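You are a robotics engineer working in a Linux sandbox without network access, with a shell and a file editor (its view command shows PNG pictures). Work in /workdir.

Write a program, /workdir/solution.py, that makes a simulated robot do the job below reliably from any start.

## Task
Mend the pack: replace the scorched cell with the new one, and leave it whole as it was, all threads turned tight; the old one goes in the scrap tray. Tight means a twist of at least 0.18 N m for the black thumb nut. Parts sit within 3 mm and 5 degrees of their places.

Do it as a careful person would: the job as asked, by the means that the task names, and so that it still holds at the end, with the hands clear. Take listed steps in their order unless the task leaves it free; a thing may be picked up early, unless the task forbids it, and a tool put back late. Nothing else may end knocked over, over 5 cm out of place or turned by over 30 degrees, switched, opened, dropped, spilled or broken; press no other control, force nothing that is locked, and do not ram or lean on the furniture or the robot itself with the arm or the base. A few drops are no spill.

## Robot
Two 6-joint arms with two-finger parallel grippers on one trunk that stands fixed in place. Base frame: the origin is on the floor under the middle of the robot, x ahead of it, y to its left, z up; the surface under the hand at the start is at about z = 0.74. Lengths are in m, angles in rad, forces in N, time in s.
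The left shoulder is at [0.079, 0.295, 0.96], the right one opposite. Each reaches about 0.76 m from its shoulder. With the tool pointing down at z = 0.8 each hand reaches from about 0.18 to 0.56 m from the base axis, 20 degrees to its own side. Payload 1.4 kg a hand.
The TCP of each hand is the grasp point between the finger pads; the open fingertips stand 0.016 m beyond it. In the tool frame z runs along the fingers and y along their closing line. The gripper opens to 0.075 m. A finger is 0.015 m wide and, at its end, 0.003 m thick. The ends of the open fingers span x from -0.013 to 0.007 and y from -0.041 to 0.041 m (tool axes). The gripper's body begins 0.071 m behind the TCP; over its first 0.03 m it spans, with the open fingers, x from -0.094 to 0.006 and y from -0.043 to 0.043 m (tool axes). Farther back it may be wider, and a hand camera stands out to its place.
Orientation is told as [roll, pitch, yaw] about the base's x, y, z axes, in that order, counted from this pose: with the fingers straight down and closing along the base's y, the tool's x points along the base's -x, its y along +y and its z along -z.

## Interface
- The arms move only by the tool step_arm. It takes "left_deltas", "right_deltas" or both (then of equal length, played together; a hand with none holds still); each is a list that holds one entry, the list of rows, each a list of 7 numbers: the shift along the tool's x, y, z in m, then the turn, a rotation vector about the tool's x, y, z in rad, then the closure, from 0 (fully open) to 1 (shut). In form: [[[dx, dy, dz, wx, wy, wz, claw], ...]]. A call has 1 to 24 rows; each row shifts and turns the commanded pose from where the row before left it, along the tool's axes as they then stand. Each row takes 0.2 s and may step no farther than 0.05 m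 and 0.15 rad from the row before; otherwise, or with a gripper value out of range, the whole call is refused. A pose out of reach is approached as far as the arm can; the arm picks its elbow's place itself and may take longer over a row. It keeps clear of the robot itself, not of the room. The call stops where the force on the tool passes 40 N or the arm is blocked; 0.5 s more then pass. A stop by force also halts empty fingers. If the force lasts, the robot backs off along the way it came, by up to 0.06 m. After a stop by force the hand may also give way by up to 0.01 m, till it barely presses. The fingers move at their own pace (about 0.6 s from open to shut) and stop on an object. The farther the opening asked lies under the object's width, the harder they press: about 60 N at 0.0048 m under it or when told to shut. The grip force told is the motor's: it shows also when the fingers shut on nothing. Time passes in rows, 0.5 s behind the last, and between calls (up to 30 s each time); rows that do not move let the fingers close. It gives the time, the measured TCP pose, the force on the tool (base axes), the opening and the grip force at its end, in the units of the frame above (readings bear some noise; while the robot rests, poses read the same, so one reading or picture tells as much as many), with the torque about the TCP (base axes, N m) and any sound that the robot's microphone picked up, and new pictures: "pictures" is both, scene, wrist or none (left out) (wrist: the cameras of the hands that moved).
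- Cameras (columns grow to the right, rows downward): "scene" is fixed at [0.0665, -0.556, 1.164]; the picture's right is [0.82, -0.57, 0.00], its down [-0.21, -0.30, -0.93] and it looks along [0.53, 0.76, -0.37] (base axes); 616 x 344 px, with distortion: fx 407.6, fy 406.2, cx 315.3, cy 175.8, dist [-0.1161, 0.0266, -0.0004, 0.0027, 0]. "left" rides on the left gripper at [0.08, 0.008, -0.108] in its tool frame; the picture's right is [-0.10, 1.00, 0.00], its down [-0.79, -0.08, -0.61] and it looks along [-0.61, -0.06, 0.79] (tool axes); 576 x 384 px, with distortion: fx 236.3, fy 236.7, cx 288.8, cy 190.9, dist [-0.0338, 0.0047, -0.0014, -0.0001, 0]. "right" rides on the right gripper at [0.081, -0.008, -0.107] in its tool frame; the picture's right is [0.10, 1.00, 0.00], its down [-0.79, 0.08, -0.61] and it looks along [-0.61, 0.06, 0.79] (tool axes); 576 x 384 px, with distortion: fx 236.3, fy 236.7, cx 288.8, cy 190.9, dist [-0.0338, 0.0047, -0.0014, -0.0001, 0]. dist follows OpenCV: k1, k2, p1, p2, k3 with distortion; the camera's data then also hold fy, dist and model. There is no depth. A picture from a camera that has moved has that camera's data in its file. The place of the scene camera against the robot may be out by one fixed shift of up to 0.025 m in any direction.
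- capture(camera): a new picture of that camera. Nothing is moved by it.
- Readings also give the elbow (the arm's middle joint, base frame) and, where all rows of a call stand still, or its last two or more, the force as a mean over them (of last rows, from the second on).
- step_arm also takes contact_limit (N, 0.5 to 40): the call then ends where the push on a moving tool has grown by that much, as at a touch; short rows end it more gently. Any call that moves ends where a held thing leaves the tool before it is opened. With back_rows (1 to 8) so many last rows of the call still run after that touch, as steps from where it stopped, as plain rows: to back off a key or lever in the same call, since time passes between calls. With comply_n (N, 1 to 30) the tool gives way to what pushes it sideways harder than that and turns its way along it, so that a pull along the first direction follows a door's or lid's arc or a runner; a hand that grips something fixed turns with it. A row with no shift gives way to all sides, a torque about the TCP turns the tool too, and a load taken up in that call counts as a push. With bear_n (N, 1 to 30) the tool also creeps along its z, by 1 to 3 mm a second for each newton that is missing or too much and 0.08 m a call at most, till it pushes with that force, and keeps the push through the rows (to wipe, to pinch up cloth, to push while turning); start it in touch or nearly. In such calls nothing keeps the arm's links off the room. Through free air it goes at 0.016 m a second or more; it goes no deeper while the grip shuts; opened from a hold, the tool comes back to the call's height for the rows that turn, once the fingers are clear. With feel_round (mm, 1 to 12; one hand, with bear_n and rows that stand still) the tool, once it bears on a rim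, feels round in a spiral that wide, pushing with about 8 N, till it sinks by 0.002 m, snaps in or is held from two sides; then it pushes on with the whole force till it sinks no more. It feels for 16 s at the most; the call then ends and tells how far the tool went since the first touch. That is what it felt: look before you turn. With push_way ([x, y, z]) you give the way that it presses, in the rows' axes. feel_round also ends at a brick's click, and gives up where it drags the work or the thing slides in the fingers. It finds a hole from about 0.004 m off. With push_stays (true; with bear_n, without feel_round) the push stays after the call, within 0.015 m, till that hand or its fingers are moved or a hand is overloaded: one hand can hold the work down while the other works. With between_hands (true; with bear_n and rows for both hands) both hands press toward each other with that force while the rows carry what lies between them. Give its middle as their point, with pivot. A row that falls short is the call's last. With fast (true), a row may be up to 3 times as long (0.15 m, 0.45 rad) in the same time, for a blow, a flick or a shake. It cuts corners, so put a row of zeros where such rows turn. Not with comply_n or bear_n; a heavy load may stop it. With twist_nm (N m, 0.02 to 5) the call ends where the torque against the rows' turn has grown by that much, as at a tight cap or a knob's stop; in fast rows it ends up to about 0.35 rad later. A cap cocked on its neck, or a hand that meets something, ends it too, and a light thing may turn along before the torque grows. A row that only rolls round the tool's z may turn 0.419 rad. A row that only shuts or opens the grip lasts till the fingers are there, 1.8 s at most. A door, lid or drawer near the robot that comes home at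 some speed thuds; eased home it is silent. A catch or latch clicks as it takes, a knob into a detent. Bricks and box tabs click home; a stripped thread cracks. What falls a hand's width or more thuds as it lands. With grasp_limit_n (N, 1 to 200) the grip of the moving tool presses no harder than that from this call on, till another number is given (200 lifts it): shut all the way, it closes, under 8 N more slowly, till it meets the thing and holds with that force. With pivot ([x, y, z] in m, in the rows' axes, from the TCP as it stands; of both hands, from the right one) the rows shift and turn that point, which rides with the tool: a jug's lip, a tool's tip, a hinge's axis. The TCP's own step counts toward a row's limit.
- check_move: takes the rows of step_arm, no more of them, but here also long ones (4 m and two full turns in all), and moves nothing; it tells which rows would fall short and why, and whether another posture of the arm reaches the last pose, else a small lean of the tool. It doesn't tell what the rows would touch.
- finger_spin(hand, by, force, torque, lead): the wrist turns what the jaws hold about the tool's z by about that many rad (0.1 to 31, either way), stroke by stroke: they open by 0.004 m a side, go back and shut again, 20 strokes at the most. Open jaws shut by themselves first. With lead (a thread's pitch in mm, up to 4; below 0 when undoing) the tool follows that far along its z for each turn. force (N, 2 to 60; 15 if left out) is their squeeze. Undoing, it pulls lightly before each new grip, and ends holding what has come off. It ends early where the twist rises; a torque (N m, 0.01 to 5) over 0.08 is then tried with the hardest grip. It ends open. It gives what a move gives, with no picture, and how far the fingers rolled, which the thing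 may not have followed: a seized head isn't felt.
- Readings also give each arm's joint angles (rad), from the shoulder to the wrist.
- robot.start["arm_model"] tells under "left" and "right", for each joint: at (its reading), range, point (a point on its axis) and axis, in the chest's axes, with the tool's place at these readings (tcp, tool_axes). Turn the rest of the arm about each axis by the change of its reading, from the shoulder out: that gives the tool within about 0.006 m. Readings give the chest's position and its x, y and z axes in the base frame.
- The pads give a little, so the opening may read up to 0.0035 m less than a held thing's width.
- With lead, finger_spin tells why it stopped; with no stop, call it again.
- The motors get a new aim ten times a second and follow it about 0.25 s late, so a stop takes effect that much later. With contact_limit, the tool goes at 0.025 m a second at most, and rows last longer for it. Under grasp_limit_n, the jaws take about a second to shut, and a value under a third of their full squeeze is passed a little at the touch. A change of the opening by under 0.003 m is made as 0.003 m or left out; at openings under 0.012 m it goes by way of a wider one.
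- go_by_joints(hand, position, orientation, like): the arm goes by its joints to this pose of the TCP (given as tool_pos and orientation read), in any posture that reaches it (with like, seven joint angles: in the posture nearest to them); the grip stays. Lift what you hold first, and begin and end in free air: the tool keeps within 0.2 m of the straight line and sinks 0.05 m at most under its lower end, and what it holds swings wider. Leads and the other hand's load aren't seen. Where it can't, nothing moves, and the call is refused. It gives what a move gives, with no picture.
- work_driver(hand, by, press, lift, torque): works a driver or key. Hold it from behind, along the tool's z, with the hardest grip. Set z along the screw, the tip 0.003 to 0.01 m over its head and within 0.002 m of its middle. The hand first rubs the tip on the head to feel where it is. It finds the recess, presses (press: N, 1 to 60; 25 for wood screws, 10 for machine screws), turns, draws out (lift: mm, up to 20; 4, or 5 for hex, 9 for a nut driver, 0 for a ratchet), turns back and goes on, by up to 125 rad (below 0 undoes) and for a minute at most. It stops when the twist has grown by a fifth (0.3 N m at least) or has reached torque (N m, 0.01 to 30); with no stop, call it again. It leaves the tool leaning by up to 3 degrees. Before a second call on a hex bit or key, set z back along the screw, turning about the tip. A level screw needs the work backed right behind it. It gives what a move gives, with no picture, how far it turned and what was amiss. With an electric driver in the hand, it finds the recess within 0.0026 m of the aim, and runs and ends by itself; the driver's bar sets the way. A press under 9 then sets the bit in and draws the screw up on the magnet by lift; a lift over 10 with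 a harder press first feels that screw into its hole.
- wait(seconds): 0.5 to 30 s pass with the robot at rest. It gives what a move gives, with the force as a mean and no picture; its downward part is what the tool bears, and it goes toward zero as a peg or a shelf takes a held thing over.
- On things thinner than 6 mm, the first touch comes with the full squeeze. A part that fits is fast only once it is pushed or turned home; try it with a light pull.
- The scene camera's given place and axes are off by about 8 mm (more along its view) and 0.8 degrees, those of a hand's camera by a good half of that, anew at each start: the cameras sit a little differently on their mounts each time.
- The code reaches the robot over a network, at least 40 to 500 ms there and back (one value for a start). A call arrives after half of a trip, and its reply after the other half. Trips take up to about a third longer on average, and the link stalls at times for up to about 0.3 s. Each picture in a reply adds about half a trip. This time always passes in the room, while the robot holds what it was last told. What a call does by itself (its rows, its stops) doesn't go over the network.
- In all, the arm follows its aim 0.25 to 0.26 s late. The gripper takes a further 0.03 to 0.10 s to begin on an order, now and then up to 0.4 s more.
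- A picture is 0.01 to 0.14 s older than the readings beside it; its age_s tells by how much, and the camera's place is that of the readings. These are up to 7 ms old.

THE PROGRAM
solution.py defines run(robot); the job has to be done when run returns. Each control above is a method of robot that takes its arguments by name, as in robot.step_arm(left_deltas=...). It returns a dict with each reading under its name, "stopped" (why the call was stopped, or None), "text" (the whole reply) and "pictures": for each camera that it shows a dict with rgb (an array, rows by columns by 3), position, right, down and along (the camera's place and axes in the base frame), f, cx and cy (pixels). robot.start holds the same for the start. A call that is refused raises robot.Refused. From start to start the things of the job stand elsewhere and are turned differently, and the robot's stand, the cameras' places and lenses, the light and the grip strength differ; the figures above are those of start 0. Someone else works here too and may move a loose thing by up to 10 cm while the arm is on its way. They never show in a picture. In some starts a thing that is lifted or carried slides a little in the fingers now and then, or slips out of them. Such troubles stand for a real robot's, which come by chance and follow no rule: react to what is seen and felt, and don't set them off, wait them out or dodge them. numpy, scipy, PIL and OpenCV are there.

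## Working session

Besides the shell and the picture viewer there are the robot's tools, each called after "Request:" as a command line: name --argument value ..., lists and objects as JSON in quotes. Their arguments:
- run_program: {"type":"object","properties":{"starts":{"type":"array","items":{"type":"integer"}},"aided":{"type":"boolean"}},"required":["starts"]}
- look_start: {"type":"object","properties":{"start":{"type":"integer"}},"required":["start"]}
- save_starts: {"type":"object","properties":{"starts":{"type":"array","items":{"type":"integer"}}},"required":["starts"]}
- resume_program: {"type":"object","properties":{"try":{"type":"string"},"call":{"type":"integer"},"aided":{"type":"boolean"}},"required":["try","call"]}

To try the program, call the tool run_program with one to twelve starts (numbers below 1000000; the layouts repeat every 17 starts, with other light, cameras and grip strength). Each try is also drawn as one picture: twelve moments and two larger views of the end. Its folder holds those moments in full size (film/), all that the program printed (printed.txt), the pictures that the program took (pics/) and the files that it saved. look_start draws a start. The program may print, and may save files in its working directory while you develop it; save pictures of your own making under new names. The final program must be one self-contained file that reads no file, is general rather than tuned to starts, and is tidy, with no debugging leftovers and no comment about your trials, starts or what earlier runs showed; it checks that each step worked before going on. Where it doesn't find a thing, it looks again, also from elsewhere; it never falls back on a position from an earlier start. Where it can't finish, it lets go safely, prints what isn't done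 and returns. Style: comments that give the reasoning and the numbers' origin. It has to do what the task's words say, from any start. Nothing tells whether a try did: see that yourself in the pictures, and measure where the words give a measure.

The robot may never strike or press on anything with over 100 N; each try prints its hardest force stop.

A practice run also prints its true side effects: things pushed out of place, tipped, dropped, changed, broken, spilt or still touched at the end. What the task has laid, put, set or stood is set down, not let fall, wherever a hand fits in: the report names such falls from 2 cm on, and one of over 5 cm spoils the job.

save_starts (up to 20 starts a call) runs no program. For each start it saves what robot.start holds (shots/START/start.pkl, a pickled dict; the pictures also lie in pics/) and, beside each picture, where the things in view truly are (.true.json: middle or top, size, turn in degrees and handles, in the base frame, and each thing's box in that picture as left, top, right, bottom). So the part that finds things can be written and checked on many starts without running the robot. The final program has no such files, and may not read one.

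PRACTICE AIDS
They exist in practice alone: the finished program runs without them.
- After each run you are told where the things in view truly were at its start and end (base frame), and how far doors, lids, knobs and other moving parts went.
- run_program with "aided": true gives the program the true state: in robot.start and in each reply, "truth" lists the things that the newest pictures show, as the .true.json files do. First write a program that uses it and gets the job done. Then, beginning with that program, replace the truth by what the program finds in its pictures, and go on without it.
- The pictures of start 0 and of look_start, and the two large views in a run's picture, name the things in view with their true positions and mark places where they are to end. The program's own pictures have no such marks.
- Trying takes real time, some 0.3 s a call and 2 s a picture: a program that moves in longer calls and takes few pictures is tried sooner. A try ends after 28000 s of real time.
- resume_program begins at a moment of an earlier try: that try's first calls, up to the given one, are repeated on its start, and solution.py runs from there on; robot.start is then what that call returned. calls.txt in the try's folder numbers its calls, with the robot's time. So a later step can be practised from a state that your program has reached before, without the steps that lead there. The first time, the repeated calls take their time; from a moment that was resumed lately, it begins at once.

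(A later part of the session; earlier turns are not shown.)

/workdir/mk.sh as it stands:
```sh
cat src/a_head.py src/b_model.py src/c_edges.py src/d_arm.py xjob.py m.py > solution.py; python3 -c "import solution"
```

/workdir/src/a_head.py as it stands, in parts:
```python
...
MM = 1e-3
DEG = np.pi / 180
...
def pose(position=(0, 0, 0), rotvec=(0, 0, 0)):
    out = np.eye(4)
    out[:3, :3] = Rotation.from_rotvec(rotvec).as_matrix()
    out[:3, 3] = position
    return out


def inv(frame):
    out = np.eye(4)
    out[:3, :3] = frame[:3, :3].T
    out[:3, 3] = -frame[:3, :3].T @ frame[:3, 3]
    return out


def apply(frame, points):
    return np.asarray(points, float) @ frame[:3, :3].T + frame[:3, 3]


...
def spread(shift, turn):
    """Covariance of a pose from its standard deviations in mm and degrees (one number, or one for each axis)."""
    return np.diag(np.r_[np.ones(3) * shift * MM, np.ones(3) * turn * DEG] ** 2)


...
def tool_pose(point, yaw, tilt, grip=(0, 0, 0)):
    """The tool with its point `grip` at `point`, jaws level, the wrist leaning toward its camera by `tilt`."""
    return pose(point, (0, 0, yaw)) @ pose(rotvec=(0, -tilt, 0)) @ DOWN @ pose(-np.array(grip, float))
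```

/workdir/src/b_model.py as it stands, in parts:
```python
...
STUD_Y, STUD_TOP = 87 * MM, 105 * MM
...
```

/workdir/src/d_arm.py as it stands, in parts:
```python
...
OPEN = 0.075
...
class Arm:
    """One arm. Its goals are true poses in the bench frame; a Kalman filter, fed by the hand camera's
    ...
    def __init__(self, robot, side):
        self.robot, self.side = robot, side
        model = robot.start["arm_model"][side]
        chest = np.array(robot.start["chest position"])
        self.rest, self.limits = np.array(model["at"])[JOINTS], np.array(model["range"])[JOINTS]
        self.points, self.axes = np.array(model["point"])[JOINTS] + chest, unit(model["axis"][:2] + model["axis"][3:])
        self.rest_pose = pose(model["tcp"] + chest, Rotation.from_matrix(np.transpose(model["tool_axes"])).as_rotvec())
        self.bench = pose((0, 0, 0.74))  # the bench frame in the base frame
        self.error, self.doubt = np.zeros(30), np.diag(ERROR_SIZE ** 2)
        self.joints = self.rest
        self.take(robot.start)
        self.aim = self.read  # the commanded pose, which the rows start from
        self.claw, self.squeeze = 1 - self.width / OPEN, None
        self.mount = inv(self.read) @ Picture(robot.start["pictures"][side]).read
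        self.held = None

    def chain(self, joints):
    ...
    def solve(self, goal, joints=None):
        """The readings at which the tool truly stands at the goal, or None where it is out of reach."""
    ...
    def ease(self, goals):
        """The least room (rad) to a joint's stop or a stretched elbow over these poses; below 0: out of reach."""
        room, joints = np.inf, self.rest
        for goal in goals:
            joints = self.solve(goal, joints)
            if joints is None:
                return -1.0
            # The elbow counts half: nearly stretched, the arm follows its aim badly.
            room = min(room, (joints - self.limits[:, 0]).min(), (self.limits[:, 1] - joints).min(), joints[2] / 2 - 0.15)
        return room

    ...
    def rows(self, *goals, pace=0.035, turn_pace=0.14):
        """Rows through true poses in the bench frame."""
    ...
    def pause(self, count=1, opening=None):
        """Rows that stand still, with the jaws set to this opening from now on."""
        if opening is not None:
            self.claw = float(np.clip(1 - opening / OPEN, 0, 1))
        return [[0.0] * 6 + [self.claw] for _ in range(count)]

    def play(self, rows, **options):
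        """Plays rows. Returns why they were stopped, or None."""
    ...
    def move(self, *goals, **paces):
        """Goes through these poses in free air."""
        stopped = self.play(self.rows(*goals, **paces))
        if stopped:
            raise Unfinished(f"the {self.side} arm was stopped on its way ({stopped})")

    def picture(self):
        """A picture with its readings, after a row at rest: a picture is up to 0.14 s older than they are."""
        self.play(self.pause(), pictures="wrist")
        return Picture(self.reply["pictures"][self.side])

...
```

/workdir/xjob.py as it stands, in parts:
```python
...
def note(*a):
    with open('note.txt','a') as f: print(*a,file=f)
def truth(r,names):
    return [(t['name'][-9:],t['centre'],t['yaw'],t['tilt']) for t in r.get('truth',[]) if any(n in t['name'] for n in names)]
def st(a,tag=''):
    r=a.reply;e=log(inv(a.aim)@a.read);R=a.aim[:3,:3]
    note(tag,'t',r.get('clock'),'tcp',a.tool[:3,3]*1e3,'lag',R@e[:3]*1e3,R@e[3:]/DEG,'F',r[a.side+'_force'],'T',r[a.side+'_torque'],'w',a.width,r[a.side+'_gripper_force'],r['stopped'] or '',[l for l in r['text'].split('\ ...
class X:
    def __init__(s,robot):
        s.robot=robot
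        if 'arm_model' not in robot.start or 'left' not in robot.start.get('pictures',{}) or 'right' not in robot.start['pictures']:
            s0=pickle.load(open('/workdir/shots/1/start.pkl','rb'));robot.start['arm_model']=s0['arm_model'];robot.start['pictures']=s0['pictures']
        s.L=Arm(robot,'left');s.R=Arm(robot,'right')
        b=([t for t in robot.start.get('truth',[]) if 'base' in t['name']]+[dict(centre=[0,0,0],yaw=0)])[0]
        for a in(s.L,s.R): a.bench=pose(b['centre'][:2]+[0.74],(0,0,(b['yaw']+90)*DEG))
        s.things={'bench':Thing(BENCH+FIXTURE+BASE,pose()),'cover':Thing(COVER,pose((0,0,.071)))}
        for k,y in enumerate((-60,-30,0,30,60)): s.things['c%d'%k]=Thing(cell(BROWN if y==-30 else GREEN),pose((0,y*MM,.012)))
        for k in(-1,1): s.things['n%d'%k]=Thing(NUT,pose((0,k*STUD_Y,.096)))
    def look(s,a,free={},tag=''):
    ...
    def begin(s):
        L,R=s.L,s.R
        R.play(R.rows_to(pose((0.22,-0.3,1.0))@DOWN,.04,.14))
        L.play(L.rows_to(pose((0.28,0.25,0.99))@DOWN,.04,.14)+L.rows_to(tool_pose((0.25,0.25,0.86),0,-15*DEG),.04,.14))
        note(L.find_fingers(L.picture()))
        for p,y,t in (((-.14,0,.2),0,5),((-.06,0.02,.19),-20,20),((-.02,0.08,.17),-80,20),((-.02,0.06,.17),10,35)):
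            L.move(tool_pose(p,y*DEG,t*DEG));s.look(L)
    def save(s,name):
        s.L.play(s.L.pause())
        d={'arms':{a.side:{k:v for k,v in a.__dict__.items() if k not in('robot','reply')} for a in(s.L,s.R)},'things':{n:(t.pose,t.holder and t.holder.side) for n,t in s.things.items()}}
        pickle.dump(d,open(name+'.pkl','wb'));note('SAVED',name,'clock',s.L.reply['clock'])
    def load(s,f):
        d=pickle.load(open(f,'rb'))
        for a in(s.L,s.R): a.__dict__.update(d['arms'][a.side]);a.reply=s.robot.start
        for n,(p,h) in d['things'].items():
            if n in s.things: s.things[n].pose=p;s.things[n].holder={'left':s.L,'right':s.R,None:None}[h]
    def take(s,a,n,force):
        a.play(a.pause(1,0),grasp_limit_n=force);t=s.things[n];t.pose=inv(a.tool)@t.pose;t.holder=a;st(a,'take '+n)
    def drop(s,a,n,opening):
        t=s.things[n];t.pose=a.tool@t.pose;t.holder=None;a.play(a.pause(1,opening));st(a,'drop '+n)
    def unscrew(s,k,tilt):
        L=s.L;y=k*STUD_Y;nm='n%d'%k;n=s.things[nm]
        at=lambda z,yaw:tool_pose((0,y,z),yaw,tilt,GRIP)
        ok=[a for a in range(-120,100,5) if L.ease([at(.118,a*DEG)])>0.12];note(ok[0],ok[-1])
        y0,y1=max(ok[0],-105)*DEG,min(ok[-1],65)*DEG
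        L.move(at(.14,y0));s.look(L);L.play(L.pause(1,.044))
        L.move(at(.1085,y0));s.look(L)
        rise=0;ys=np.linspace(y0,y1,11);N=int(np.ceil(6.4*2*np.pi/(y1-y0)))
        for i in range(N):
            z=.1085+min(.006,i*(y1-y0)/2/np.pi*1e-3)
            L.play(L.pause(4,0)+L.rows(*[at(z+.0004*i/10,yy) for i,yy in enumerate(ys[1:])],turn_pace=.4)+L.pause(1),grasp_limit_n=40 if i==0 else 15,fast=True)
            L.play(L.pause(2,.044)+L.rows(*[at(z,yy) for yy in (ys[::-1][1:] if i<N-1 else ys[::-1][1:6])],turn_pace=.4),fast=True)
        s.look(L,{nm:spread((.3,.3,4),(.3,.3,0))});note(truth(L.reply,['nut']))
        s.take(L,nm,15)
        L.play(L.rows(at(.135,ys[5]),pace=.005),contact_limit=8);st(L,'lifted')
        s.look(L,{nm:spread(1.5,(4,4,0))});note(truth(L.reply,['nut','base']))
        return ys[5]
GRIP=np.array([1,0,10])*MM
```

```bash
cd /workdir; cat runs/010_start1/note.txt
```

```text
big 5.9 lag [-0.7  0.5  0.9] [-0.17  0.09  0.08] [-5.8, 2.4, -2.5]
wait 7.2 lag [-0.7  0.3  1. ] [-0.27  0.02  0.05] [-3.3, 2.4, -0.6]
wait 8.5 lag [-0.7  0.2  1. ] [-0.18 -0.03  0.11] [-3.1, 1.9, -0.2]
wait 9.9 lag [-0.6  0.2  1. ] [-0.18 -0.03  0.11] [-2.3, 2.2, -0.2]
wait 11.2 lag [-0.6  0.2  1.1] [-0.18 -0.03  0.11] [-2.7, 2.0, -0.3]
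still 12.2 lag [-0.5  0.2  1.1] [-0.18 -0.03  0.11] [-2.1, 1.3, -0.3]
still 13.2 lag [-0.5  0.2  1.1] [-0.18 -0.03  0.11] [-1.7, 1.9, -0.4]
still 14.2 lag [-0.5  0.2  1.1] [-0.18 -0.03  0.11] [-2.3, 1.2, 0.5]
still 15.2 lag [-0.5  0.2  1. ] [-0.18 -0.03  0.11] [-3.2, 2.1, -0.9]
still 16.1 lag [-0.5  0.1  1. ] [-0.18 -0.03  0.11] [-2.4, 1.6, 0.0]
still 17.1 lag [-0.4  0.1  1. ] [-0.18 -0.03  0.11] [-1.9, 1.9, -1.1]
still 18.2 lag [-0.4  0.1  1. ] [-0.18 -0.03  0.11] [-1.0, 1.9, -0.7]
still12 21.4 lag [-0.4  0.1  1. ] [-0.18 -0.03  0.11] [-1.9, 1.0, 0.0]
still12 24.6 lag [-0.4  0.1  0.9] [-0.18 -0.03  0.11] [-1.4, 0.8, -0.3]
wait3 28.4 lag [-0.3  0.1  0.9] [-0.18 -0.03  0.11] [-1.0, 0.9, 0.2]
wait3 32.2 lag [-0.3  0.1  0.8] [-0.18 -0.03  0.11] [-1.1, 0.5, -0.1]
down1 33.2 lag [-0.5  0.1  1.2] [-0.17  0.09  0.08] [-0.4, 1.0, 0.4]
down1 34.2 lag [-0.6  0.3  1.8] [-0.17  0.09  0.08] [0.1, -0.3, 1.4]
down1 35.2 lag [-0.6  0.5  2.2] [-0.17  0.09  0.08] [0.3, 1.2, 1.9]
down1 36.2 lag [-0.5  0.8  1.1] [-0.11  0.19  0.08] [0.3, -1.0, 1.4]
down1 37.2 lag [-0.3  0.3  1.7] [-0.11  0.19  0.08] [-0.3, 0.6, 1.5]
down1 38.2 lag [-0.9  0.4  1.2] [-0.01  0.27  0.11] [-1.4, 1.5, 1.5]
down5x1 40.2 lag [-1.1  1.   1.1] [-0.01  0.27  0.11] [-3.4, 1.6, 0.5]
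down5x1 42.2 lag [-1.3  0.4  1.7] [-0.14  0.14 -0.03] [2.7, -2.9, 1.6]
down5x1 44.3 lag [-0.6  0.5  2. ] [-0.14  0.14  0.08] [-0.1, -0.6, 0.8]
down5x1 46.3 lag [-1.6  0.5  0.9] [-0.05  0.29 -0.03] [-1.9, 0.9, 1.5]
down5x1 cl 48.4 lag [-1.2  0.7  1.8] [-0.11  0.19  0.08] [0.5, 0.8, 1.4]
down5x1 cl 50.4 lag [-1.9  0.9  0.4] [-0.08  0.24  0.08] [-2.2, 1.8, 0.6]
down5x1 cl 52.4 lag [-1.9  0.9 -0.4] [-0.08  0.24  0.08] [0.4, -0.2, 0.5]
down5x1 cl 54.3 lag [-2.2  1.  -0.9] [-0.03  0.34  0.08] [-2.2, 2.5, -0.8]
x.5 55.3 lag [-1.7  1.2 -1. ] [-0.08  0.24  0.08] [-5.0, 2.8, -0.4]
x.5 56.4 lag [-2.2  1.2 -0.9] [-0.08  0.24  0.08] [-3.2, 2.3, 0.1]
x.5 57.3 lag [-2.4  1.4 -0.7] [-0.05  0.29  0.2 ] [-2.8, 2.2, -0.6]
x.5 58.3 lag [-2.1  0.8  0.5] [-0.17  0.09  0.2 ] [-3.9, 2.1, -0.5]
x.5 59.3 lag [-2.5  1.   0.2] [-0.17  0.09  0.2 ] [-2.7, 1.8, -0.6]
x.5 60.3 lag [-1.  -0.3  1.5] [-0.27 -0.18  0.23] [-4.1, 3.1, -0.9]
big 62.4 lag [ 0.22  2.2  -1.99] [ 0.18 -0.21  0.61] [-0.1, 0.0, -0.8]
wait 63.8 lag [ 0.42  2.2  -1.59] [ 0.12 -0.31  0.61] [-1.0, 0.2, -0.1]
wait 65.1 lag [ 0.42  2.2  -1.59] [ 0.12 -0.31  0.61] [-0.4, 0.0, -1.0]
wait 66.3 lag [ 0.42  2.2  -1.49] [ 0.12 -0.31  0.61] [-1.4, 0.1, -0.5]
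wait 67.6 lag [ 0.42  2.   -1.39] [ 0.12 -0.31  0.61] [-0.1, 0.6, -1.5]
still 68.6 lag [ 0.62  2.3  -0.09] [ 0.04 -0.13  0.43] [-3.0, 0.0, -1.3]
still 69.6 lag [ 0.72  2.3  -0.09] [ 0.04 -0.13  0.43] [-3.0, 0.5, -1.7]
still 70.6 lag [0.72 2.3  0.01] [ 0.04 -0.13  0.43] [-3.0, 0.2, -0.5]
still 71.6 lag [0.72 2.3  0.01] [ 0.04 -0.13  0.43] [-3.0, 0.5, 0.1]
still 72.5 lag [0.82 2.3  0.01] [ 0.04 -0.13  0.43] [-1.4, 0.2, -0.8]
still 73.5 lag [0.82 2.3  0.01] [ 0.04 -0.13  0.43] [-2.3, 0.7, -0.2]
still 74.6 lag [0.82 2.2  0.01] [ 0.04 -0.13  0.43] [-2.0, 0.8, -1.3]
still12 77.8 lag [0.82 2.2  0.01] [ 0.04 -0.13  0.43] [-1.9, 0.4, -1.7]
still12 81.0 lag [0.92 2.2  0.01] [ 0.04 -0.13  0.43] [-1.5, 0.3, -0.6]
wait3 84.9 lag [0.92 2.2  0.01] [ 0.04 -0.13  0.43] [-1.1, 0.5, -1.0]
wait3 88.7 lag [ 0.92  2.2  -0.09] [ 0.04 -0.13  0.43] [-1.5, 0.4, -0.8]
down1 89.7 lag [-0.18  1.8   0.41] [-0.02 -0.03  0.32] [-2.9, 0.9, -0.5]
down1 90.7 lag [-0.78  2.    0.31] [0.1  0.17 0.26] [-2.4, 0.2, 0.2]
down1 91.7 lag [-2.28  2.3  -1.09] [0.09 0.37 0.33] [2.1, 0.2, 0.8]
down1 92.7 lag [-1.98  2.7  -0.19] [0.09 0.37 0.33] [1.6, -0.4, 0.4]
down1 93.7 lag [-1.98  2.1   0.11] [0.15 0.27 0.26] [0.6, -0.1, 0.7]
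down1 94.7 lag [-1.18  1.7   0.11] [0.1  0.17 0.32] [-0.3, -0.2, 1.6]
down5x1 96.7 lag [-1.48  2.    0.21] [0.15 0.27 0.32] [-1.4, -0.4, 1.1]
down5x1 98.7 lag [-2.38  2.   -0.49] [0.15 0.27 0.32] [2.0, -0.7, 1.2]
down5x1 100.7 lag [-1.38  2.2  -0.49] [0.1  0.17 0.32] [0.0, 0.4, 0.7]
down5x1 102.5 lag [-1.58  2.   -0.29] [0.1  0.17 0.32] [0.2, 1.0, 0.9]
down5x1 cl 104.5 lag [-1.98  2.2  -0.49] [0.1  0.17 0.32] [1.8, -0.6, 1.3]
down5x1 cl 106.5 lag [-3.08  2.2  -1.39] [0.15 0.27 0.32] [0.5, 0.4, 1.7]
down5x1 cl 108.5 lag [-2.68  1.9  -1.59] [0.1  0.17 0.32] [0.3, 0.1, 1.8]
down5x1 cl 110.5 lag [-1.98  2.1  -2.09] [0.1  0.17 0.32] [-1.5, 0.1, 0.9]
x.5 111.6 lag [-2.58  2.   -1.89] [0.1  0.17 0.32] [-0.8, 0.0, 0.3]
x.5 112.6 lag [-2.68  2.7  -2.89] [0.06 0.32 0.39] [-2.8, 0.1, 0.3]
x.5 113.6 lag [-3.18  2.7  -2.79] [0.06 0.32 0.39] [-3.1, 0.9, 0.2]
x.5 114.6 lag [-2.68  2.2  -2.29] [0.1  0.17 0.32] [-4.4, 1.0, -0.5]
x.5 115.5 lag [-3.18  2.1  -2.29] [0.1  0.17 0.32] [-2.6, 1.0, -1.0]
x.5 116.5 lag [-3.08  2.5  -2.99] [0.15 0.27 0.38] [-4.3, 1.1, -0.8]
```

```bash
cd /workdir; python3 - <<'EOF'
import re
p='src/d_arm.py';s=open(p).read()
s=s.replace('''        self.held = None
''','''        self.trim = np.zeros(3)  # added to the goals (bench frame), against the friction of the moment
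''')
s=s.replace("joints = self.solve(goal, joints)\n            if joints is None:\n                raise","joints = self.solve(pose(self.trim) @ goal, joints)\n            if joints is None:\n                raise")
s=s.replace('''    def picture(self):''','''    def miss(self, goal, point):
        """How far a point of the tool is from where it would be at the goal."""
        return apply(goal, point) - apply(self.tool, point)

    def settle(self, goal, point, within, tries=5):
        """Brings a point of the tool close to its goal: friction leaves the arm up to 3 mm short of its aim."""
        for _ in range(tries):
            miss = self.miss(goal, point)
            if np.linalg.norm(miss / within) < 1:
                return True
            self.trim = np.clip(self.trim + 0.8 * miss, -7 * MM, 7 * MM)
            self.move(goal)
        return np.linalg.norm(self.miss(goal, point) / within) < 1

    def picture(self):''')
open(p,'w').write(s)
p='xjob.py';s=open(p).read()
i=s.index('    def unscrew')
s=s[:i]+'''    def unscrew(s,k,tilt):
        L=s.L;y=k*STUD_Y;nm='n%d'%k;n=s.things[nm];L.trim=np.zeros(3)
        at=lambda z,yaw:tool_pose((0,y,z+.0135),yaw,tilt,GRIP)
        ok=[a for a in range(-120,100,5) if L.ease([at(.105,a*DEG)])>0.12];note(ok[0],ok[-1])
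        y0,y1=max(ok[0],-115)*DEG,min(ok[-1],80)*DEG
        L.move(at(.128,(y0+y1)/2));s.look(L);L.move(at(.128,(y0+3*y1)/4),at(.128,y1));s.look(L);L.move(*[at(.128,yy) for yy in np.linspace(y1,y0,5)]);s.look(L);L.play(L.pause(1,.044))
        L.move(at(.096,y0));s.look(L,{nm:spread((.3,.3,1),(.3,.3,0))})
        left=6.25*2*np.pi;z=.096;first=True
        for i in range(25):
            span=(y1-y0) if left<=0 else left-(np.ceil(left/(y1-y0)-1e-6)-1)*(y1-y0)
            L.settle(at(z,y0),GRIP,1.0*MM,3);st(L,'grip')
            ys=np.linspace(y0,y0+span,int(np.ceil(span/.14))+1)
            L.play(L.pause(4,0)+L.rows(*[at(z+(yy-y0)/2/np.pi*MM,yy) for yy in ys[1:]],turn_pace=.4)[:19]+L.pause(1),grasp_limit_n=40 if first else 15) if len(ys)<20 else L.play(L.pause(4,0)+L.rows(*[at(z+(yy-y0)/2/np.pi*MM,yy) for yy in ys[1::2].tolist()+[ys[-1]]],turn_pace=.4)+L.pause(1),grasp_limit_n=40 if first else 15,fast=True)
            first=False;left-=span;z=min(z+span/2/np.pi*MM,.102);st(L,'turned %.2f'%(left/2/np.pi))
            if left<1e-3:
                s.look(L,{nm:spread((1,1,1),(1,1,0))})
                L.play(L.rows(at(z+.011,ys[-1]),pace=.004));st(L,'lifted')
                s.look(L,{nm:spread((1,1,4),(1,1,0))});note(truth(L.reply,['nut','base']))
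                if n.pose[2,3]>.1055 and L.reply['truth'] and [t for t in L.reply['truth'] if 'base' in t['name']][0]['centre'][2]<.7985:
                    n.pose=inv(L.tool)@n.pose;n.holder=L
                    L.move(at(.13,ys[-1]));return
                L.move(at(z,ys[-1]))
            back=np.linspace(ys[-1],y0,int(np.ceil(span/.3))+1)[1:]
            L.play(L.pause(2,.044)+L.rows(*[at(z,yy) for yy in back],turn_pace=.4),fast=True)
            if left<4*np.pi: s.look(L,{nm:spread((.3,.3,1),(.3,.3,0))})
    def lower(s,a,n,goal,point,top=.012):
        t=s.things[n];g=lambda z:pose((0,0,z))@goal@inv(t.pose);p=apply(t.pose,point)
        for z in (top,top/2,.002):
            a.move(g(z),pace=.01);a.settle(g(z),p,np.array([1,1,1.2])*MM,3)
        a.move(g(-.0005));st(a,'down')
GRIP=np.array([1,0,10])*MM
'''
open(p,'w').write(s)
EOF
cat > m.py <<'EOF'
def run(robot):
    s=X(robot);s.begin();L=s.L
    for k,tilt,spot in ((1,25,(-.12,-.03)),(-1,33,(-.12,-.09))):
        s.unscrew(k,tilt*DEG);nm='n%d'%k;t=s.things[nm];L.trim=np.zeros(3)
        g=lambda z:tool_pose((*spot,z),-20*DEG,tilt*DEG,t.pose[:3,3])
        L.move(tool_pose((-.03,k*STUD_Y,.15),0,tilt*DEG),g(.13),g(.02));s.look(L,{nm:spread(.5,(1,1,0))})
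        s.lower(L,nm,g(0)@t.pose,(0,0,0));s.drop(L,nm,.045);L.move(pose((0,0,.14))@L.tool);s.look(L);note(truth(L.reply,['nut']))
    L.trim=np.zeros(3)
    s.save('nuts_off')
    for p,y,t in (((-.03,0.08,.14),-20,25),((-.0,-0.06,.14),-60,35)):
        L.move(tool_pose(p,y*DEG,t*DEG));s.look(L)
    L.play(L.pause(1,.075))
    at=lambda x,y,z:tool_pose((x,y,z),-90*DEG,25*DEG,GRIP)
    L.move(at(0,0,.135));s.look(L,{'cover':spread((1,1,.3),(.2,.2,.5))});L.move(at(0,0,.084));L.settle(at(0,0,.084),GRIP,MM);s.look(L)
    s.take(L,'cover',25)
    L.play(L.rows(at(0,0,.135),pace=.005),contact_limit=12);st(L,'lifted')
    s.look(L,{'cover':spread(1.5,2)});note(truth(L.reply,['cover','base','bar']))
    t=s.things['cover'];g=lambda z:pose((-.19,-.02,z))@inv(t.pose);L.trim=np.zeros(3)
    L.move(g(.125),g(.02));s.look(L,{'cover':spread(1.5,2)})
    s.lower(L,'cover',pose((-.19,-.02,0)),(0,0,0));s.drop(L,'cover',.075);L.move(pose((0,0,.14))@L.tool);s.look(L)
    L.trim=np.zeros(3);s.save('cover_off')
    rec=[]
    for p,y,t in (((-.06,0,.14),0,10),((-.09,0,.10),0,25),((-.02,0.06,.135),20,25),((-.02,-0.04,.135),-30,30),((0,0.1,.14),-90,15),((0,0,.135),-90,25),((0,-.05,.135),-75,25),((-.01,0.09,.135),-30,5)):
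        L.move(tool_pose(p,y*DEG,t*DEG));f=s.look(L);rec.append((f.picture.data,f.view,L.mount,L.width))
    pickle.dump(rec,open('rec.pkl','wb'))
    note(L.reply['truth'])
EOF
sh mk.sh
```

```text
(no output)
```

Request:
run_program --starts '[1]' --aided true

```text
start 1: the program crashed; ended at 202 s after 85 calls; force stops 0; side effects: none; picture: runs/011_start1/film.png
truly, at the start (base frame, m): green cell middle [0.49, 0.16, 0.784], turned -90.0 degrees; green cell middle [0.49, 0.13, 0.784], turned -90.0 degrees; green cell middle [0.49, 0.1, 0.784], turned -90.0 degrees; new cell middle [0.45, 0.266, 0.772], turned 69.0 degrees; green cell middle [0.49, 0.04, 0.784], turned -90.0 degrees; pack cover middle [0.49, 0.1, 0.824], turned -90.0 degrees; black thumb nut middle [0.49, 0.187, 0.844], turned -90.0 degrees; black thumb nut middle [0.49, 0.013, 0.844], turned -90.0 degrees; scorched cell middle [0.49, 0.07, 0.784], turned -90.0 degrees; scrap top [0.49, -0.17, 0.744], turned -90.0 degrees; scrap tray middle [0.49, -0.17, 0.757], turned -90.0 degrees; five-cell pack base middle [0.49, 0.1, 0.797], turned -90.0 degrees
truly, at the end (base frame, m): green cell middle [0.49, 0.16, 0.784], turned -90.0 degrees; green cell middle [0.49, 0.13, 0.784], turned -90.0 degrees; green cell middle [0.49, 0.1, 0.784], turned -90.0 degrees; new cell middle [0.45, 0.266, 0.772], turned 69.0 degrees; green cell middle [0.49, 0.04, 0.784], turned -90.0 degrees; pack cover middle [0.49, 0.1, 0.824], turned -90.0 degrees; black thumb nut middle [0.37, 0.071, 0.748], turned -106.0 degrees; black thumb nut middle [0.49, 0.013, 0.844], turned -90.0 degrees; scorched cell middle [0.49, 0.07, 0.784], turned -90.0 degrees; scrap top [0.49, -0.17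, 0.744], turned -90.0 degrees; five-cell pack base middle [0.49, 0.1, 0.797], turned -90.0 degrees; scrap tray middle [0.49, -0.17, 0.757], turned -90.0 degrees; leaflet middle [0.749, 0.065, 0.873], turned -82.0 degrees
Traceback (most recent call last):
  File "solution.py", line 644, in run
    s.unscrew(k,tilt*DEG);nm='n%d'%k;t=s.things[nm];L.trim=np.zeros(3)
    ~~~~~~~~~^^^^^^^^^^^^
  File "solution.py", line 615, in unscrew
    L.move(at(.128,(y0+y1)/2));s.look(L);L.move(at(.128,(y0+3*y1)/4),at(.128,y1));s.look(L);L.move(*[at(.128,yy) for yy in np.linspace(y1,y0,5)]);s.look(L);L.play(L.pause(1,.044))
                                                                                            ~~~~~~^^^^^^^^^^^^^^^^^^^^^^^^^^^^^^^^^^^^^^^^^^^^^^^
  File "solution.py", line 529, in move
    stopped = self.play(self.rows(*goals, **paces))
                        ~~~~~~~~~^^^^^^^^^^^^^^^^^
  File "solution.py", line 504, in rows
    raise Unfinished(f"a pose is out of the {self.side} arm's reach")
<run_path>.Unfinished: a pose is out of the left arm's reach
```

```bash
cd /workdir; cut -c1-230 runs/011_start1/note.txt
```

```text
True
look  [0.74] [306.] shift [-0.55  4.27  2.5   0.8   3.39  2.24] []
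look  [0.81] [521.] shift [ 0.03  0.42 -1.18 -0.08 -0.4   0.14] []
look  [0.83] [331.] shift [-0.31  0.2  -1.25  0.04 -0.11  0.13] []
look  [0.82] [486.] shift [-0.64 -1.05  0.22 -0.15  0.09  0.08] []
-115 85
look  [0.83] [656.] shift [ 0.08  0.17  0.24  0.06 -0.04  0.02] []
look  [0.88] [82.] shift [ 0.48  1.37 -0.77 -0.31  0.1   0.21] []
look  [0.86] [368.] shift [-0.92 -0.16 -0.01  0.07  0.09 -0.04] []
look  [0.8  0.83] [319.  43.] shift [-0.6   0.27  0.18 -0.03  0.05  0.09] [('n1', array([-0.02, 87.07, 95.97, -0.03, -0.  ,  0.  ]))]
grip t 41.1 tcp [  1.55  89.73 119.38] lag [0.3  0.42 2.02] [-0.11  0.19  0.08] F [-3.6, 0.5, 0.4] T [-0.01, -0.02, -0.01] w 0.0439 0.1  []
turned 5.96 t 46.5 tcp [ -4.77  86.55 119.08] lag [-1.33  0.23  1.29] [ 0.08  0.06 -0.28] F [1.8, -0.2, 3.2] T [0.02, -0.05, 0.0] w 0.0269 35.3  []
grip t 51.3 tcp [  1.04  89.84 118.39] lag [ 0.2  -0.72 -0.71] [-0.13  0.09  0.32] F [2.6, 0.3, 0.1] T [-0.05, -0.03, 0.06] w 0.0439 0.0  []
turned 5.42 t 57.2 tcp [ -1.38  83.45 120.41] lag [-0.21 -0.86  0.73] [-0.47 -0.12 -0.29] F [-3.2, 0.8, 0.0] T [-0.05, -0.04, -0.07] w 0.0268 15.6  []
grip t 63.1 tcp [  0.64  90.34 119.75] lag [-0.83 -0.75  2.32] [ 0.08 -0.01  0.43] F [-2.9, 0.3, -0.3] T [0.01, 0.05, 0.01] w 0.0438 0.1  []
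turned 4.87 t 68.8 tcp [ -0.96  83.02 118.32] lag [-0.46 -1.78  0.33] [-0.24 -0.17 -0.23] F [0.4, -0.1, 1.1] T [-0.05, -0.05, -0.05] w 0.027 16.4  []
grip t 74.6 tcp [  1.53  89.94 119.57] lag [ 0.76  0.36 -0.12] [-0.08 -0.33  0.22] F [2.3, 0.8, -0.1] T [-0.02, -0.04, 0.0] w 0.0439 0.0  []
turned 4.33 t 80.4 tcp [ -1.88  82.43 119.31] lag [-0.64 -0.88 -0.91] [-0.48 -0.13 -0.4 ] F [-3.6, 1.5, -0.2] T [-0.07, 0.09, 0.02] w 0.0269 15.8  []
grip t 85.2 tcp [  1.63  89.63 121.37] lag [-0.1  -0.65  1.41] [-0.08 -0.33  0.22] F [-6.7, 0.4, 0.2] T [-0.04, -0.02, 0.02] w 0.0439 0.0  []
turned 3.79 t 91.0 tcp [ -1.08  84.01 121.47] lag [-0.82  0.02  0.94] [ 0.03 -0.24 -0.4 ] F [-4.7, 2.0, 0.1] T [-0.03, 0.0, -0.04] w 0.027 15.1  []
grip t 94.9 tcp [  0.83  90.04 121.87] lag [-0.9  -0.25  1.36] [-0.08 -0.33  0.11] F [-6.9, 0.2, -0.3] T [-0.04, -0.01, 0.03] w 0.0439 0.1  []
turned 3.25 t 100.7 tcp [ -0.97  83.71 122.15] lag [-0.72 -0.28  1.1 ] [-0.02 -0.23 -0.29] F [-5.2, 2.1, 0.4] T [-0.04, -0.14, -0.04] w 0.0269 15.8  []
grip t 106.7 tcp [  1.13  90.34 121.73] lag [-0.65 -0.69  1.41] [-0.09 -0.09  0.4 ] F [0.2, -0.3, 0.4] T [0.04, 0.02, 0.02] w 0.0439 0.1  []
turned 2.71 t 112.5 tcp [ -1.08  84.54 121.06] lag [-0.86 -0.23  0.14] [-0.14 -0.25 -0.14] F [-1.8, 0.9, -0.5] T [-0.08, -0.04, -0.01] w 0.0269 14.8  []
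grip t 117.3 tcp [  2.12  90.33 123.  ] lag [-0.2   0.59  1.21] [-0.07 -0.56  0.1 ] F [-4.2, 0.2, 0.0] T [-0.01, -0.02, 0.0] w 0.0439 0.1  []
turned 2.17 t 123.1 tcp [ -1.3   82.71 122.73] lag [-1.63 -0.75  0.43] [-0.36 -0.15 -0.63] F [-4.3, 2.5, 0.2] T [-0.09, 0.07, -0.05] w 0.027 16.3  []
grip t 128.0 tcp [  1.93  89.53 123.67] lag [-1.04  0.44  1.22] [-0.15 -0.47 -0.04] F [-5.3, 0.9, -0.2] T [-0.03, -0.02, -0.02] w 0.0441 0.1  []
turned 1.62 t 133.9 tcp [ -0.49  82.88 123.75] lag [-1.46  0.1   0.74] [-0.03 -0.23 -0.58] F [-4.0, 1.5, 0.3] T [-0.08, 0.0, -0.03] w 0.0268 15.0  []
look  [0.78 0.9 ] [307.  46.] shift [-0.44  0.47 -0.29 -0.04  0.    0.  ] [('n1', array([ -0.08,  86.94, 100.08,  -0.06,   0.01,  -0.  ]))]
grip t 138.8 tcp [  1.05  90.15 124.25] lag [-1.63  0.63  1.67] [-0.08 -0.45  0.05] F [-4.4, 1.3, 0.4] T [-0.06, -0.02, 0.03] w 0.0438 0.0  []
turned 1.08 t 144.8 tcp [ -0.73  83.7  124.21] lag [-1.86  1.22  0.51] [ 0.19 -0.08 -0.49] F [-2.3, 0.4, 0.3] T [-0.02, 0.0, -0.06] w 0.027 15.9  []
look  [0.8  0.89] [313.  48.] shift [-0.02  0.08  0.15 -0.01 -0.04 -0.06] [('n1', array([ -0.08,  86.97, 100.88,  -0.1 ,   0.03,  -0.  ]))]
grip t 150.9 tcp [  0.88  89.87 124.13] lag [-2.12  0.52  1.62] [0.15 0.04 0.1 ] F [-6.1, 0.7, -1.3] T [-0.03, -0.01, 0.0] w 0.0439 0.0  []
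turned 0.54 t 156.8 tcp [ -0.53  84.92 124.05] lag [-1.52  1.93  0.9 ] [-0.02 -0.48 -0.68] F [1.2, -0.3, 1.8] T [-0.01, 0.14, -0.03] w 0.0268 15.6  []
look  [0.79 0.92] [317.  49.] shift [ 0.54  0.   -0.19 -0.06 -0.01 -0.13] [('n1', array([ -0.07,  87.02, 101.43,  -0.13,   0.05,  -0.  ]))]
grip t 164.2 tcp [  1.88  90.19 124.41] lag [-1.4   0.57  0.44] [-0.12 -0.22 -0.08] F [4.0, 0.6, 0.4] T [-0.01, 0.03, 0.03] w 0.0438 0.1  []
turned 0.00 t 170.0 tcp [ -0.64  83.28 125.82] lag [-2.08 -0.31  1.25] [-0.18 -0.33 -0.2 ] F [-5.3, 2.1, -0.2] T [-0.04, -0.02, -0.03] w 0.027 14.8  []
look  [0.98 0.97] [46. 28.] shift [ 0.54  0.12 -0.32 -0.06  0.14  0.07] [('n1', array([  0.38,  87.48, 102.88,   0.19,  -0.07,   0.  ]))]
lifted t 172.6 tcp [  0.67  83.32 134.92] lag [-0.57  0.03 -0.42] [-0.05 -0.36  0.02] F [-2.3, 1.4, -1.8] T [-0.04, -0.03, 0.0] w 0.027 14.6  []
look  [0.98 0.83] [52. 24.] shift [-0.59 -0.05 -0.21 -0.04 -0.01 -0.01] [('n1', array([  1.44,  87.22, 111.28,   0.59,  -0.07,   0.  ]))]
[('thumb nut', [0.492, 0.186, 0.86], -6.0, 1), ('thumb nut', [0.49, 0.013, 0.844], -90.0, 0), ('pack base', [0.49, 0.1, 0.797], -90.0, 0)]
look  [0.76 0.93] [409.  28.] shift [ 0.18  1.01 -1.25  0.04 -0.08 -0.18] [('n1', array([-121.82,  -30.04,   19.75,    1.18,   -0.3 , -100.22]))]
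down t 191.1 tcp [-124.43  -28.88   23.09] lag [-1.66  1.31  0.14] [ 0.09 -0.28 -0.13] F [-0.1, -0.5, 1.8] T [-0.01, 0.05, 0.0] w 0.027 14.9  []
drop n1 t 192.3 tcp [-124.61  -28.77   22.77] lag [-1.86  1.41 -0.16] [ 0.13 -0.18 -0.13] F [-0.6, 0.7, 2.4] T [0.0, 0.02, 0.02] w 0.0451 0.1  []
look  [0.72] [524.] shift [-0.25 -0.6  -0.97  0.23 -0.11  0.06] []
[('thumb nut', [0.37, 0.071, 0.748], -106.0, 0), ('thumb nut', [0.49, 0.013, 0.844], -90.0, 0)]
-110 40
look  [0.94] [457.] shift [-0.4   1.57  0.61  0.08 -0.02 -0.25] []
look  [0.84] [548.] shift [ 0.56 -0.49 -0.71  0.08 -0.1  -0.03] []
```

```bash
cd /workdir; tail -8 runs/011_start1/calls.txt; python3 - <<'EOF'
p='xjob.py';s=open(p).read()
s=s.replace("L.ease([at(.105,a*DEG)])>0.12","L.ease([at(.118,a*DEG)])>0.1").replace("at(.128,","at(.118,").replace("at(.13,ys[-1])","at(.12,ys[-1])")
s=s.replace("max(ok[0],-115)","max(ok[0]+5,-115)").replace("min(ok[-1],80)","min(ok[-1]-5,80)")
open(p,'w').write(s)
p='m.py';s=open(p).read()
s=s.replace("((1,25,(-.12,-.03)),(-1,33,(-.12,-.09)))","((-1,36,(-.12,-.09)),)").replace("s=X(robot);s.begin();L=s.L","s=X(robot);s.things['n1'].pose=pose((-.12,-.029,0));L=s.L\n    for a in(s.L,s.R): a.bench=pose((.49,.1,.74))\n    L.play(L.pause(1,.075));s.begin()")
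open(p,'w').write(s)
EOF
sh mk.sh; grep -n "if 'arm_model' not in" -A2 xjob.py
```

```text
78 191.1 s step_arm
79 192.3 s step_arm
80 194.0 s step_arm
81 194.9 s step_arm
82 197.1 s step_arm
83 198.1 s step_arm
84 201.1 s step_arm
85 202.1 s step_arm
14:        if 'arm_model' not in robot.start or 'left' not in robot.start.get('pictures',{}) or 'right' not in robot.start['pictures']:
15-            s0=pickle.load(open('/workdir/shots/1/start.pkl','rb'));robot.start['arm_model']=s0['arm_model'];robot.start['pictures']=s0['pictures']
16-        s.L=Arm(robot,'left');s.R=Arm(robot,'right')
```

```bash
cd /workdir; python3 - <<'EOF'
p='xjob.py';s=open(p).read()
a=s.index("    def __init__(s,robot):");b=s.index("        s.things={'bench'")
s=s[:a]+'''    def __init__(s,robot,resume=None):
        s.robot=robot;now=robot.start
        if resume is not None: robot.start=pickle.load(open('/workdir/shots/%d/start.pkl'%resume,'rb'))
        s.L=Arm(robot,'left');s.R=Arm(robot,'right');robot.start=now
        b=([t for t in robot.start.get('truth',[]) if 'base' in t['name']]+[dict(centre=[0,0,0],yaw=0)])[0]
        for a in(s.L,s.R):
            a.bench=pose(b['centre'][:2]+[0.74],(0,0,(b['yaw']+90)*DEG))
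            if resume is not None: a.take(now);a.aim=a.read;a.claw=1-a.width/OPEN
'''+s[b:]
open(p,'w').write(s)
p='m.py';s=open(p).read()
s=s.replace("s=X(robot);","s=X(robot,1);").replace("L.play(L.pause(1,.075));s.begin()","""for a in(s.L,s.R):
        a.take(robot.go_by_joints(hand=a.side,position=robot.start[a.side+'_tool_pos'],orientation=robot.start[a.side+'_orientation']))
    L.play(L.pause(1,.075));s.begin()""")
open(p,'w').write(s)
EOF
sh mk.sh
```

```text
(no output)
```

Request:
resume_program --try "011_start1" --call 81 --aided true

```text
start 1: the program ran to its end; ended at 520 s after 151 calls; force stops 0; side effects: none; picture: runs/012_start1/film.png
truly, at the start (base frame, m): green cell middle [0.49, 0.16, 0.784], turned -90.0 degrees; green cell middle [0.49, 0.13, 0.784], turned -90.0 degrees; green cell middle [0.49, 0.1, 0.784], turned -90.0 degrees; new cell middle [0.45, 0.266, 0.772], turned 69.0 degrees; green cell middle [0.49, 0.04, 0.784], turned -90.0 degrees; pack cover middle [0.49, 0.1, 0.824], turned -90.0 degrees; black thumb nut middle [0.49, 0.187, 0.844], turned -90.0 degrees; black thumb nut middle [0.49, 0.013, 0.844], turned -90.0 degrees; scorched cell middle [0.49, 0.07, 0.784], turned -90.0 degrees; scrap top [0.49, -0.17, 0.744], turned -90.0 degrees; scrap tray middle [0.49, -0.17, 0.757], turned -90.0 degrees; five-cell pack base middle [0.49, 0.1, 0.797], turned -90.0 degrees
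truly, at the end (base frame, m): green cell middle [0.49, 0.16, 0.784], turned -90.0 degrees; green cell middle [0.49, 0.13, 0.784], turned -90.0 degrees; green cell middle [0.49, 0.1, 0.784], turned -90.0 degrees; new cell middle [0.45, 0.266, 0.772], turned 69.0 degrees; green cell middle [0.49, 0.04, 0.784], turned -90.0 degrees; contact strip middle [0.491, 0.1, 0.824], turned -90.0 degrees; pack cover middle [0.3, 0.083, 0.752], turned -90.0 degrees; black thumb nut middle [0.37, 0.071, 0.748], turned -106.0 degrees; black thumb nut middle [0.369, 0.012, 0.748], turned -63.0 degrees; scorched cell middle [0.49, 0.07, 0.784], turned -90.0 degrees; scrap top [0.49, -0.17, 0.744], turned -90.0 degrees; five-cell pack base middle [0.49, 0.1, 0.797], turned -90.0 degrees; leaflet middle [0.749, 0.065, 0.873], turned -82.0 degrees; scrap tray middle [0.49, -0.17, 0.757], turned -90.0 degrees
```

```bash
cd /workdir; cut -c1-230 runs/012*/note.txt | grep -v '^grip'
```

```text
True
look  [0.77] [336.] shift [0.69 4.59 1.99 1.04 3.24 2.56] []
look  [0.81] [522.] shift [-1.21  2.12 -0.38 -0.01 -0.1  -0.2 ] []
look  [0.77] [290.] shift [-0.71 -0.37 -1.38 -0.1  -0.1  -0.02] []
look  [0.78] [462.] shift [-0.56 -0.57  0.88 -0.1   0.14  0.03] []
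-110 40
look  [0.7] [377.] shift [-1.34 -0.63  0.69  0.14 -0.1   0.04] []
look  [0.79] [530.] shift [-0.99 -1.82 -0.56 -0.14  0.08 -0.02] []
look  [0.74] [153.] shift [-0.44  0.03 -0.2  -0.18  0.13 -0.09] []
look  [0.83 0.54] [114.  29.] shift [-0.2  -0.02 -0.24 -0.07  0.02  0.02] [('n-1', array([  0.06, -87.  ,  95.87,  -0.03,   0.  ,   0.  ]))]
turned 6.22 t 243.1 tcp [ -0.2  -82.77 119.62] lag [-1.76 -0.13  0.38] [-0.4   0.05 -0.74] F [3.6, -1.7, 1.5] T [0.04, 0.0, -0.07] w 0.0261 35.6  []
turned 5.83 t 254.8 tcp [ -5.87 -91.18 118.27] lag [-1.95  0.12 -1.76] [-0.34  0.55 -0.12] F [4.3, -3.5, 2.2] T [-0.26, 0.08, -0.02] w 0.027 15.6  []
turned 5.44 t 266.8 tcp [ -4.16 -90.68 120.18] lag [0.03 0.63 0.2 ] [-0.07  0.1  -0.52] F [-5.2, 4.7, 0.0] T [-0.04, -0.08, 0.0] w 0.0265 15.8  []
turned 5.06 t 277.7 tcp [ -4.53 -91.3  118.73] lag [ 0.34 -0.38 -0.23] [-0.05  0.25 -0.46] F [-5.0, 4.9, 0.5] T [-0.14, -0.09, -0.03] w 0.0273 9.4  []
turned 4.67 t 287.6 tcp [ -4.73 -91.06 118.94] lag [ 0.14 -0.19 -0.41] [-0.33  0.34 -0.58] F [-5.3, 4.6, -0.2] T [-0.09, -0.01, -0.03] w 0.027 15.9  []
turned 4.28 t 297.5 tcp [ -5.04 -91.37 117.44] lag [-0.26 -0.49 -2.2 ] [-0.45  0.74 -0.18] F [-5.3, 6.8, 0.1] T [-0.2, -0.07, 0.03] w 0.0268 15.9  []
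turned 3.89 t 310.2 tcp [ -5.24 -91.51 121.74] lag [0.57 0.04 0.96] [-0.14  0.19 -0.47] F [-4.8, 4.5, 0.6] T [-0.15, -0.09, 0.0] w 0.0274 9.8  []
turned 3.50 t 323.0 tcp [ -6.35 -91.99 118.73] lag [-0.92 -0.12 -2.21] [-0.46  0.73 -0.18] F [-6.2, 7.8, 0.4] T [-0.3, 0.0, -0.08] w 0.0269 16.3  []
turned 3.11 t 334.0 tcp [ -5.82 -91.85 118.83] lag [ 0.37 -0.51 -1.54] [-0.64  0.36 -0.39] F [-1.6, 2.9, 0.2] T [-0.05, -0.09, -0.04] w 0.0268 16.5  []
turned 2.72 t 343.9 tcp [ -5.09 -91.42 122.19] lag [ 1.07 -0.01  1.47] [-0.24  0.46 -0.27] F [-4.8, 5.4, 0.0] T [-0.12, -0.08, -0.05] w 0.0274 9.0  []
turned 2.33 t 353.7 tcp [ -5.4  -91.91 120.91] lag [ 0.77 -0.51 -0.22] [-0.31  0.29 -0.07] F [-4.6, 5.6, 0.4] T [-0.2, -0.03, 0.01] w 0.0269 15.4  []
turned 1.94 t 367.2 tcp [ -5.91 -91.81 123.3 ] lag [ 1.58  0.12 -0.7 ] [-0.41  0.43 -0.36] F [-5.2, 6.5, -0.4] T [-0.19, 0.01, -0.02] w 0.0268 15.8  []
look  [0.66 0.74] [107.  39.] shift [-0.96  0.37 -0.46 -0.02 -0.03  0.19] [('n-1', array([  0.07, -87.11,  99.57,  -0.06,   0.04,   0.  ]))]
turned 1.56 t 378.6 tcp [ -5.48 -91.77 125.36] lag [2.14 0.68 0.52] [ 0.16  0.27 -0.24] F [-3.5, 5.7, 0.1] T [-0.04, 0.07, 0.0] w 0.0274 9.7  []
look  [0.65 0.71] [107.  39.] shift [-0.18  0.19 -0.03  0.02  0.08  0.08] [('n-1', array([  0.12, -87.12, 100.12,  -0.12,   0.08,   0.  ]))]
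turned 1.17 t 391.6 tcp [ -4.74 -91.77 121.66] lag [2.36 0.22 0.64] [-0.1   0.43 -0.23] F [-4.5, 5.3, -0.4] T [-0.1, -0.11, -0.07] w 0.0268 16.0  []
look  [0.8  0.78] [121.  43.] shift [ 0.14  0.25  0.07 -0.01  0.07  0.  ] [('n-1', array([  0.17, -87.11, 100.67,  -0.22,   0.12,   0.  ]))]
turned 0.78 t 405.0 tcp [ -4.84 -91.13 123.54] lag [ 2.39 -0.35  0.43] [-0.36  0.42 -0.2 ] F [-4.9, 4.6, -0.7] T [-0.05, -0.08, -0.03] w 0.0269 15.9  []
look  [0.73 0.72] [116.  39.] shift [-0.24  0.39  0.06 -0.01 -0.01  0.05] [('n-1', array([  0.19, -87.09, 101.02,  -0.3 ,   0.15,   0.  ]))]
turned 0.39 t 415.9 tcp [ -5.63 -91.49 122.8 ] lag [ 1.6  -0.43 -0.73] [-0.35  0.51 -0.11] F [-4.6, 5.7, 1.0] T [-0.14, 0.01, -0.03] w 0.027 16.0  []
look  [0.78 0.72] [123.  39.] shift [ 0.05 -0.01  0.31  0.02  0.1   0.02] [('n-1', array([  0.03, -87.01, 101.56,  -0.37,   0.15,   0.  ]))]
turned 0.00 t 429.1 tcp [ -5.02 -91.21 126.75] lag [ 2.87 -0.31  1.93] [-0.16 -0.05 -0.54] F [1.1, -1.1, 1.1] T [-0.04, 0.06, -0.01] w 0.0265 15.6  []
look  [0.77 0.53] [517.  17.] shift [-0.07 -0.63 -0.74 -0.02  0.26 -0.02] [('n-1', array([  0.16, -86.81, 101.96,  -0.31,   0.08,   0.  ]))]
lifted t 431.9 tcp [ -4.44 -90.33 135.26] lag [ 3.33  0.58 -0.61] [ 0.31  0.2  -0.28] F [5.3, -5.7, -1.0] T [0.05, -0.04, 0.03] w 0.0265 15.3  []
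look  [0.8  0.44] [523.  15.] shift [-0.76 -0.11 -0.01 -0.1   0.07 -0.11] [('n-1', array([  0.68, -87.14, 111.48,  -0.02,   0.13,   0.  ]))]
[('thumb nut', [0.37, 0.071, 0.748], -106.0, 0), ('thumb nut', [0.491, 0.012, 0.861], -8.0, 1), ('pack base', [0.49, 0.1, 0.797], -90.0, 0)]
look  [0.73 0.73] [546.  24.] shift [ 2.07  0.85 -1.1  -0.11  0.09  0.02] [('n-1', array([-113.85,  -90.04,   22.14,    0.08,   -0.53,  -54.45]))]
down t 445.7 tcp [-126.69  -87.22   22.84] lag [2.77 1.76 0.84] [ 0.3   0.18 -0.21] F [0.6, -0.3, 1.3] T [0.0, 0.05, 0.0] w 0.0265 15.6  []
drop n-1 t 446.8 tcp [-125.51  -88.1    22.64] lag [3.97 0.86 0.64] [ 0.26  0.07 -0.21] F [-0.8, 2.0, 0.7] T [-0.01, 0.02, 0.01] w 0.0445 0.0  []
look  [0.86] [716.] shift [-0.65 -0.01 -0.72  0.04 -0.01 -0.09] []
[('thumb nut', [0.37, 0.071, 0.748], -106.0, 0), ('thumb nut', [0.369, 0.012, 0.748], -63.0, 0)]
SAVED nuts_off clock 450.8
look  [0.72] [580.] shift [ 0.02 -0.35 -0.43 -0.04 -0.    0.05] []
look  [0.88] [397.] shift [-0.25 -1.55  0.46  0.17  0.07  0.11] []
look  [0.82 0.54] [154.  87.] shift [ 0.28 -0.01 -0.26  0.01  0.04  0.03] [('cover', array([ 0.31,  0.  , 70.91,  0.03, -0.  ,  0.28]))]
look  [0.73] [242.] shift [-1.38 -0.1  -0.13  0.04 -0.19  0.17] []
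take cover t 470.4 tcp [ 0.29  4.16 94.05] lag [3.63 0.83 0.46] [ 0.19 -0.07 -0.12] F [-2.0, 0.9, -0.8] T [-0.01, -0.01, -0.02] w 0.0478 24.5  []
lifted t 473.4 tcp [  0.32   1.74 144.83] lag [ 3.63 -0.26 -0.65] [ 0.5   0.18 -0.2 ] F [-0.7, 0.9, -2.5] T [-0.04, -0.02, -0.05] w 0.0478 24.4  []
look  [0.69 0.98] [ 50. 190.] shift [-0.62 -0.35  0.04  0.05 -0.06  0.03] [('cover', array([  0.67,  -3.16, 121.17,   0.2 ,  -0.18,   0.02]))]
[('ack cover', [0.491, 0.098, 0.874], -90.0, 0), ('pack base', [0.49, 0.1, 0.797], -90.0, 0)]
look  [0.9  0.98] [641. 187.] shift [ 0.41  0.41 -0.54 -0.25 -0.06  0.02] [('cover', array([-189.9 ,  -21.02,   23.29,    0.46,    0.55,   -0.55]))]
down t 488.8 tcp [-189.41  -14.53   23.31] lag [2.98 0.39 2.39] [ 0.15 -0.03 -0.17] F [0.1, -0.1, 1.5] T [0.01, 0.05, 0.0] w 0.0478 24.7  []
drop cover t 489.9 tcp [-188.59  -14.4    22.79] lag [3.78 0.49 1.89] [ 0.16  0.08 -0.1 ] F [-2.4, 1.9, 0.8] T [0.02, 0.02, 0.01] w 0.0747 0.2  []
look  [0.6] [448.] shift [-0.62 -1.13 -0.35 -0.   -0.02  0.07] []
SAVED cover_off clock 493.9
look  [0.6] [441.] shift [-0.43  0.86  0.56 -0.1  -0.05 -0.17] []
look  [0.7] [528.] shift [-0.91  0.54 -0.12 -0.11 -0.2  -0.08] []
look  [0.67] [529.] shift [ 0.36  0.47 -0.04 -0.28 -0.11 -0.12] []
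look  [0.5] [299.] shift [ 0.26 -1.85  0.27  0.16  0.05  0.28] []
look  [0.6] [374.] shift [ 0.7   0.15 -0.63 -0.1   0.13 -0.05] []
look  [0.7] [628.] shift [ 0.07 -0.   -0.64 -0.06  0.06  0.03] []
look  [0.71] [660.] shift [ 0.24 -0.42  0.69  0.1   0.06  0.06] []
look  [0.71] [481.] shift [ 0.2   0.26 -0.15 -0.1  -0.04 -0.05] []
[{'name': 'green cell', 'centre': [0.49, 0.16, 0.784], 'size': [0.026, 0.026, 0.065], 'yaw': -90.0, 'tilt': 0, 'foot_top_z': [0.752, 0.817]}, {'name': 'green cell', 'centre': [0.49, 0.13, 0.784], 'size': [0.026, 0.026, 0.065], 'ya
```

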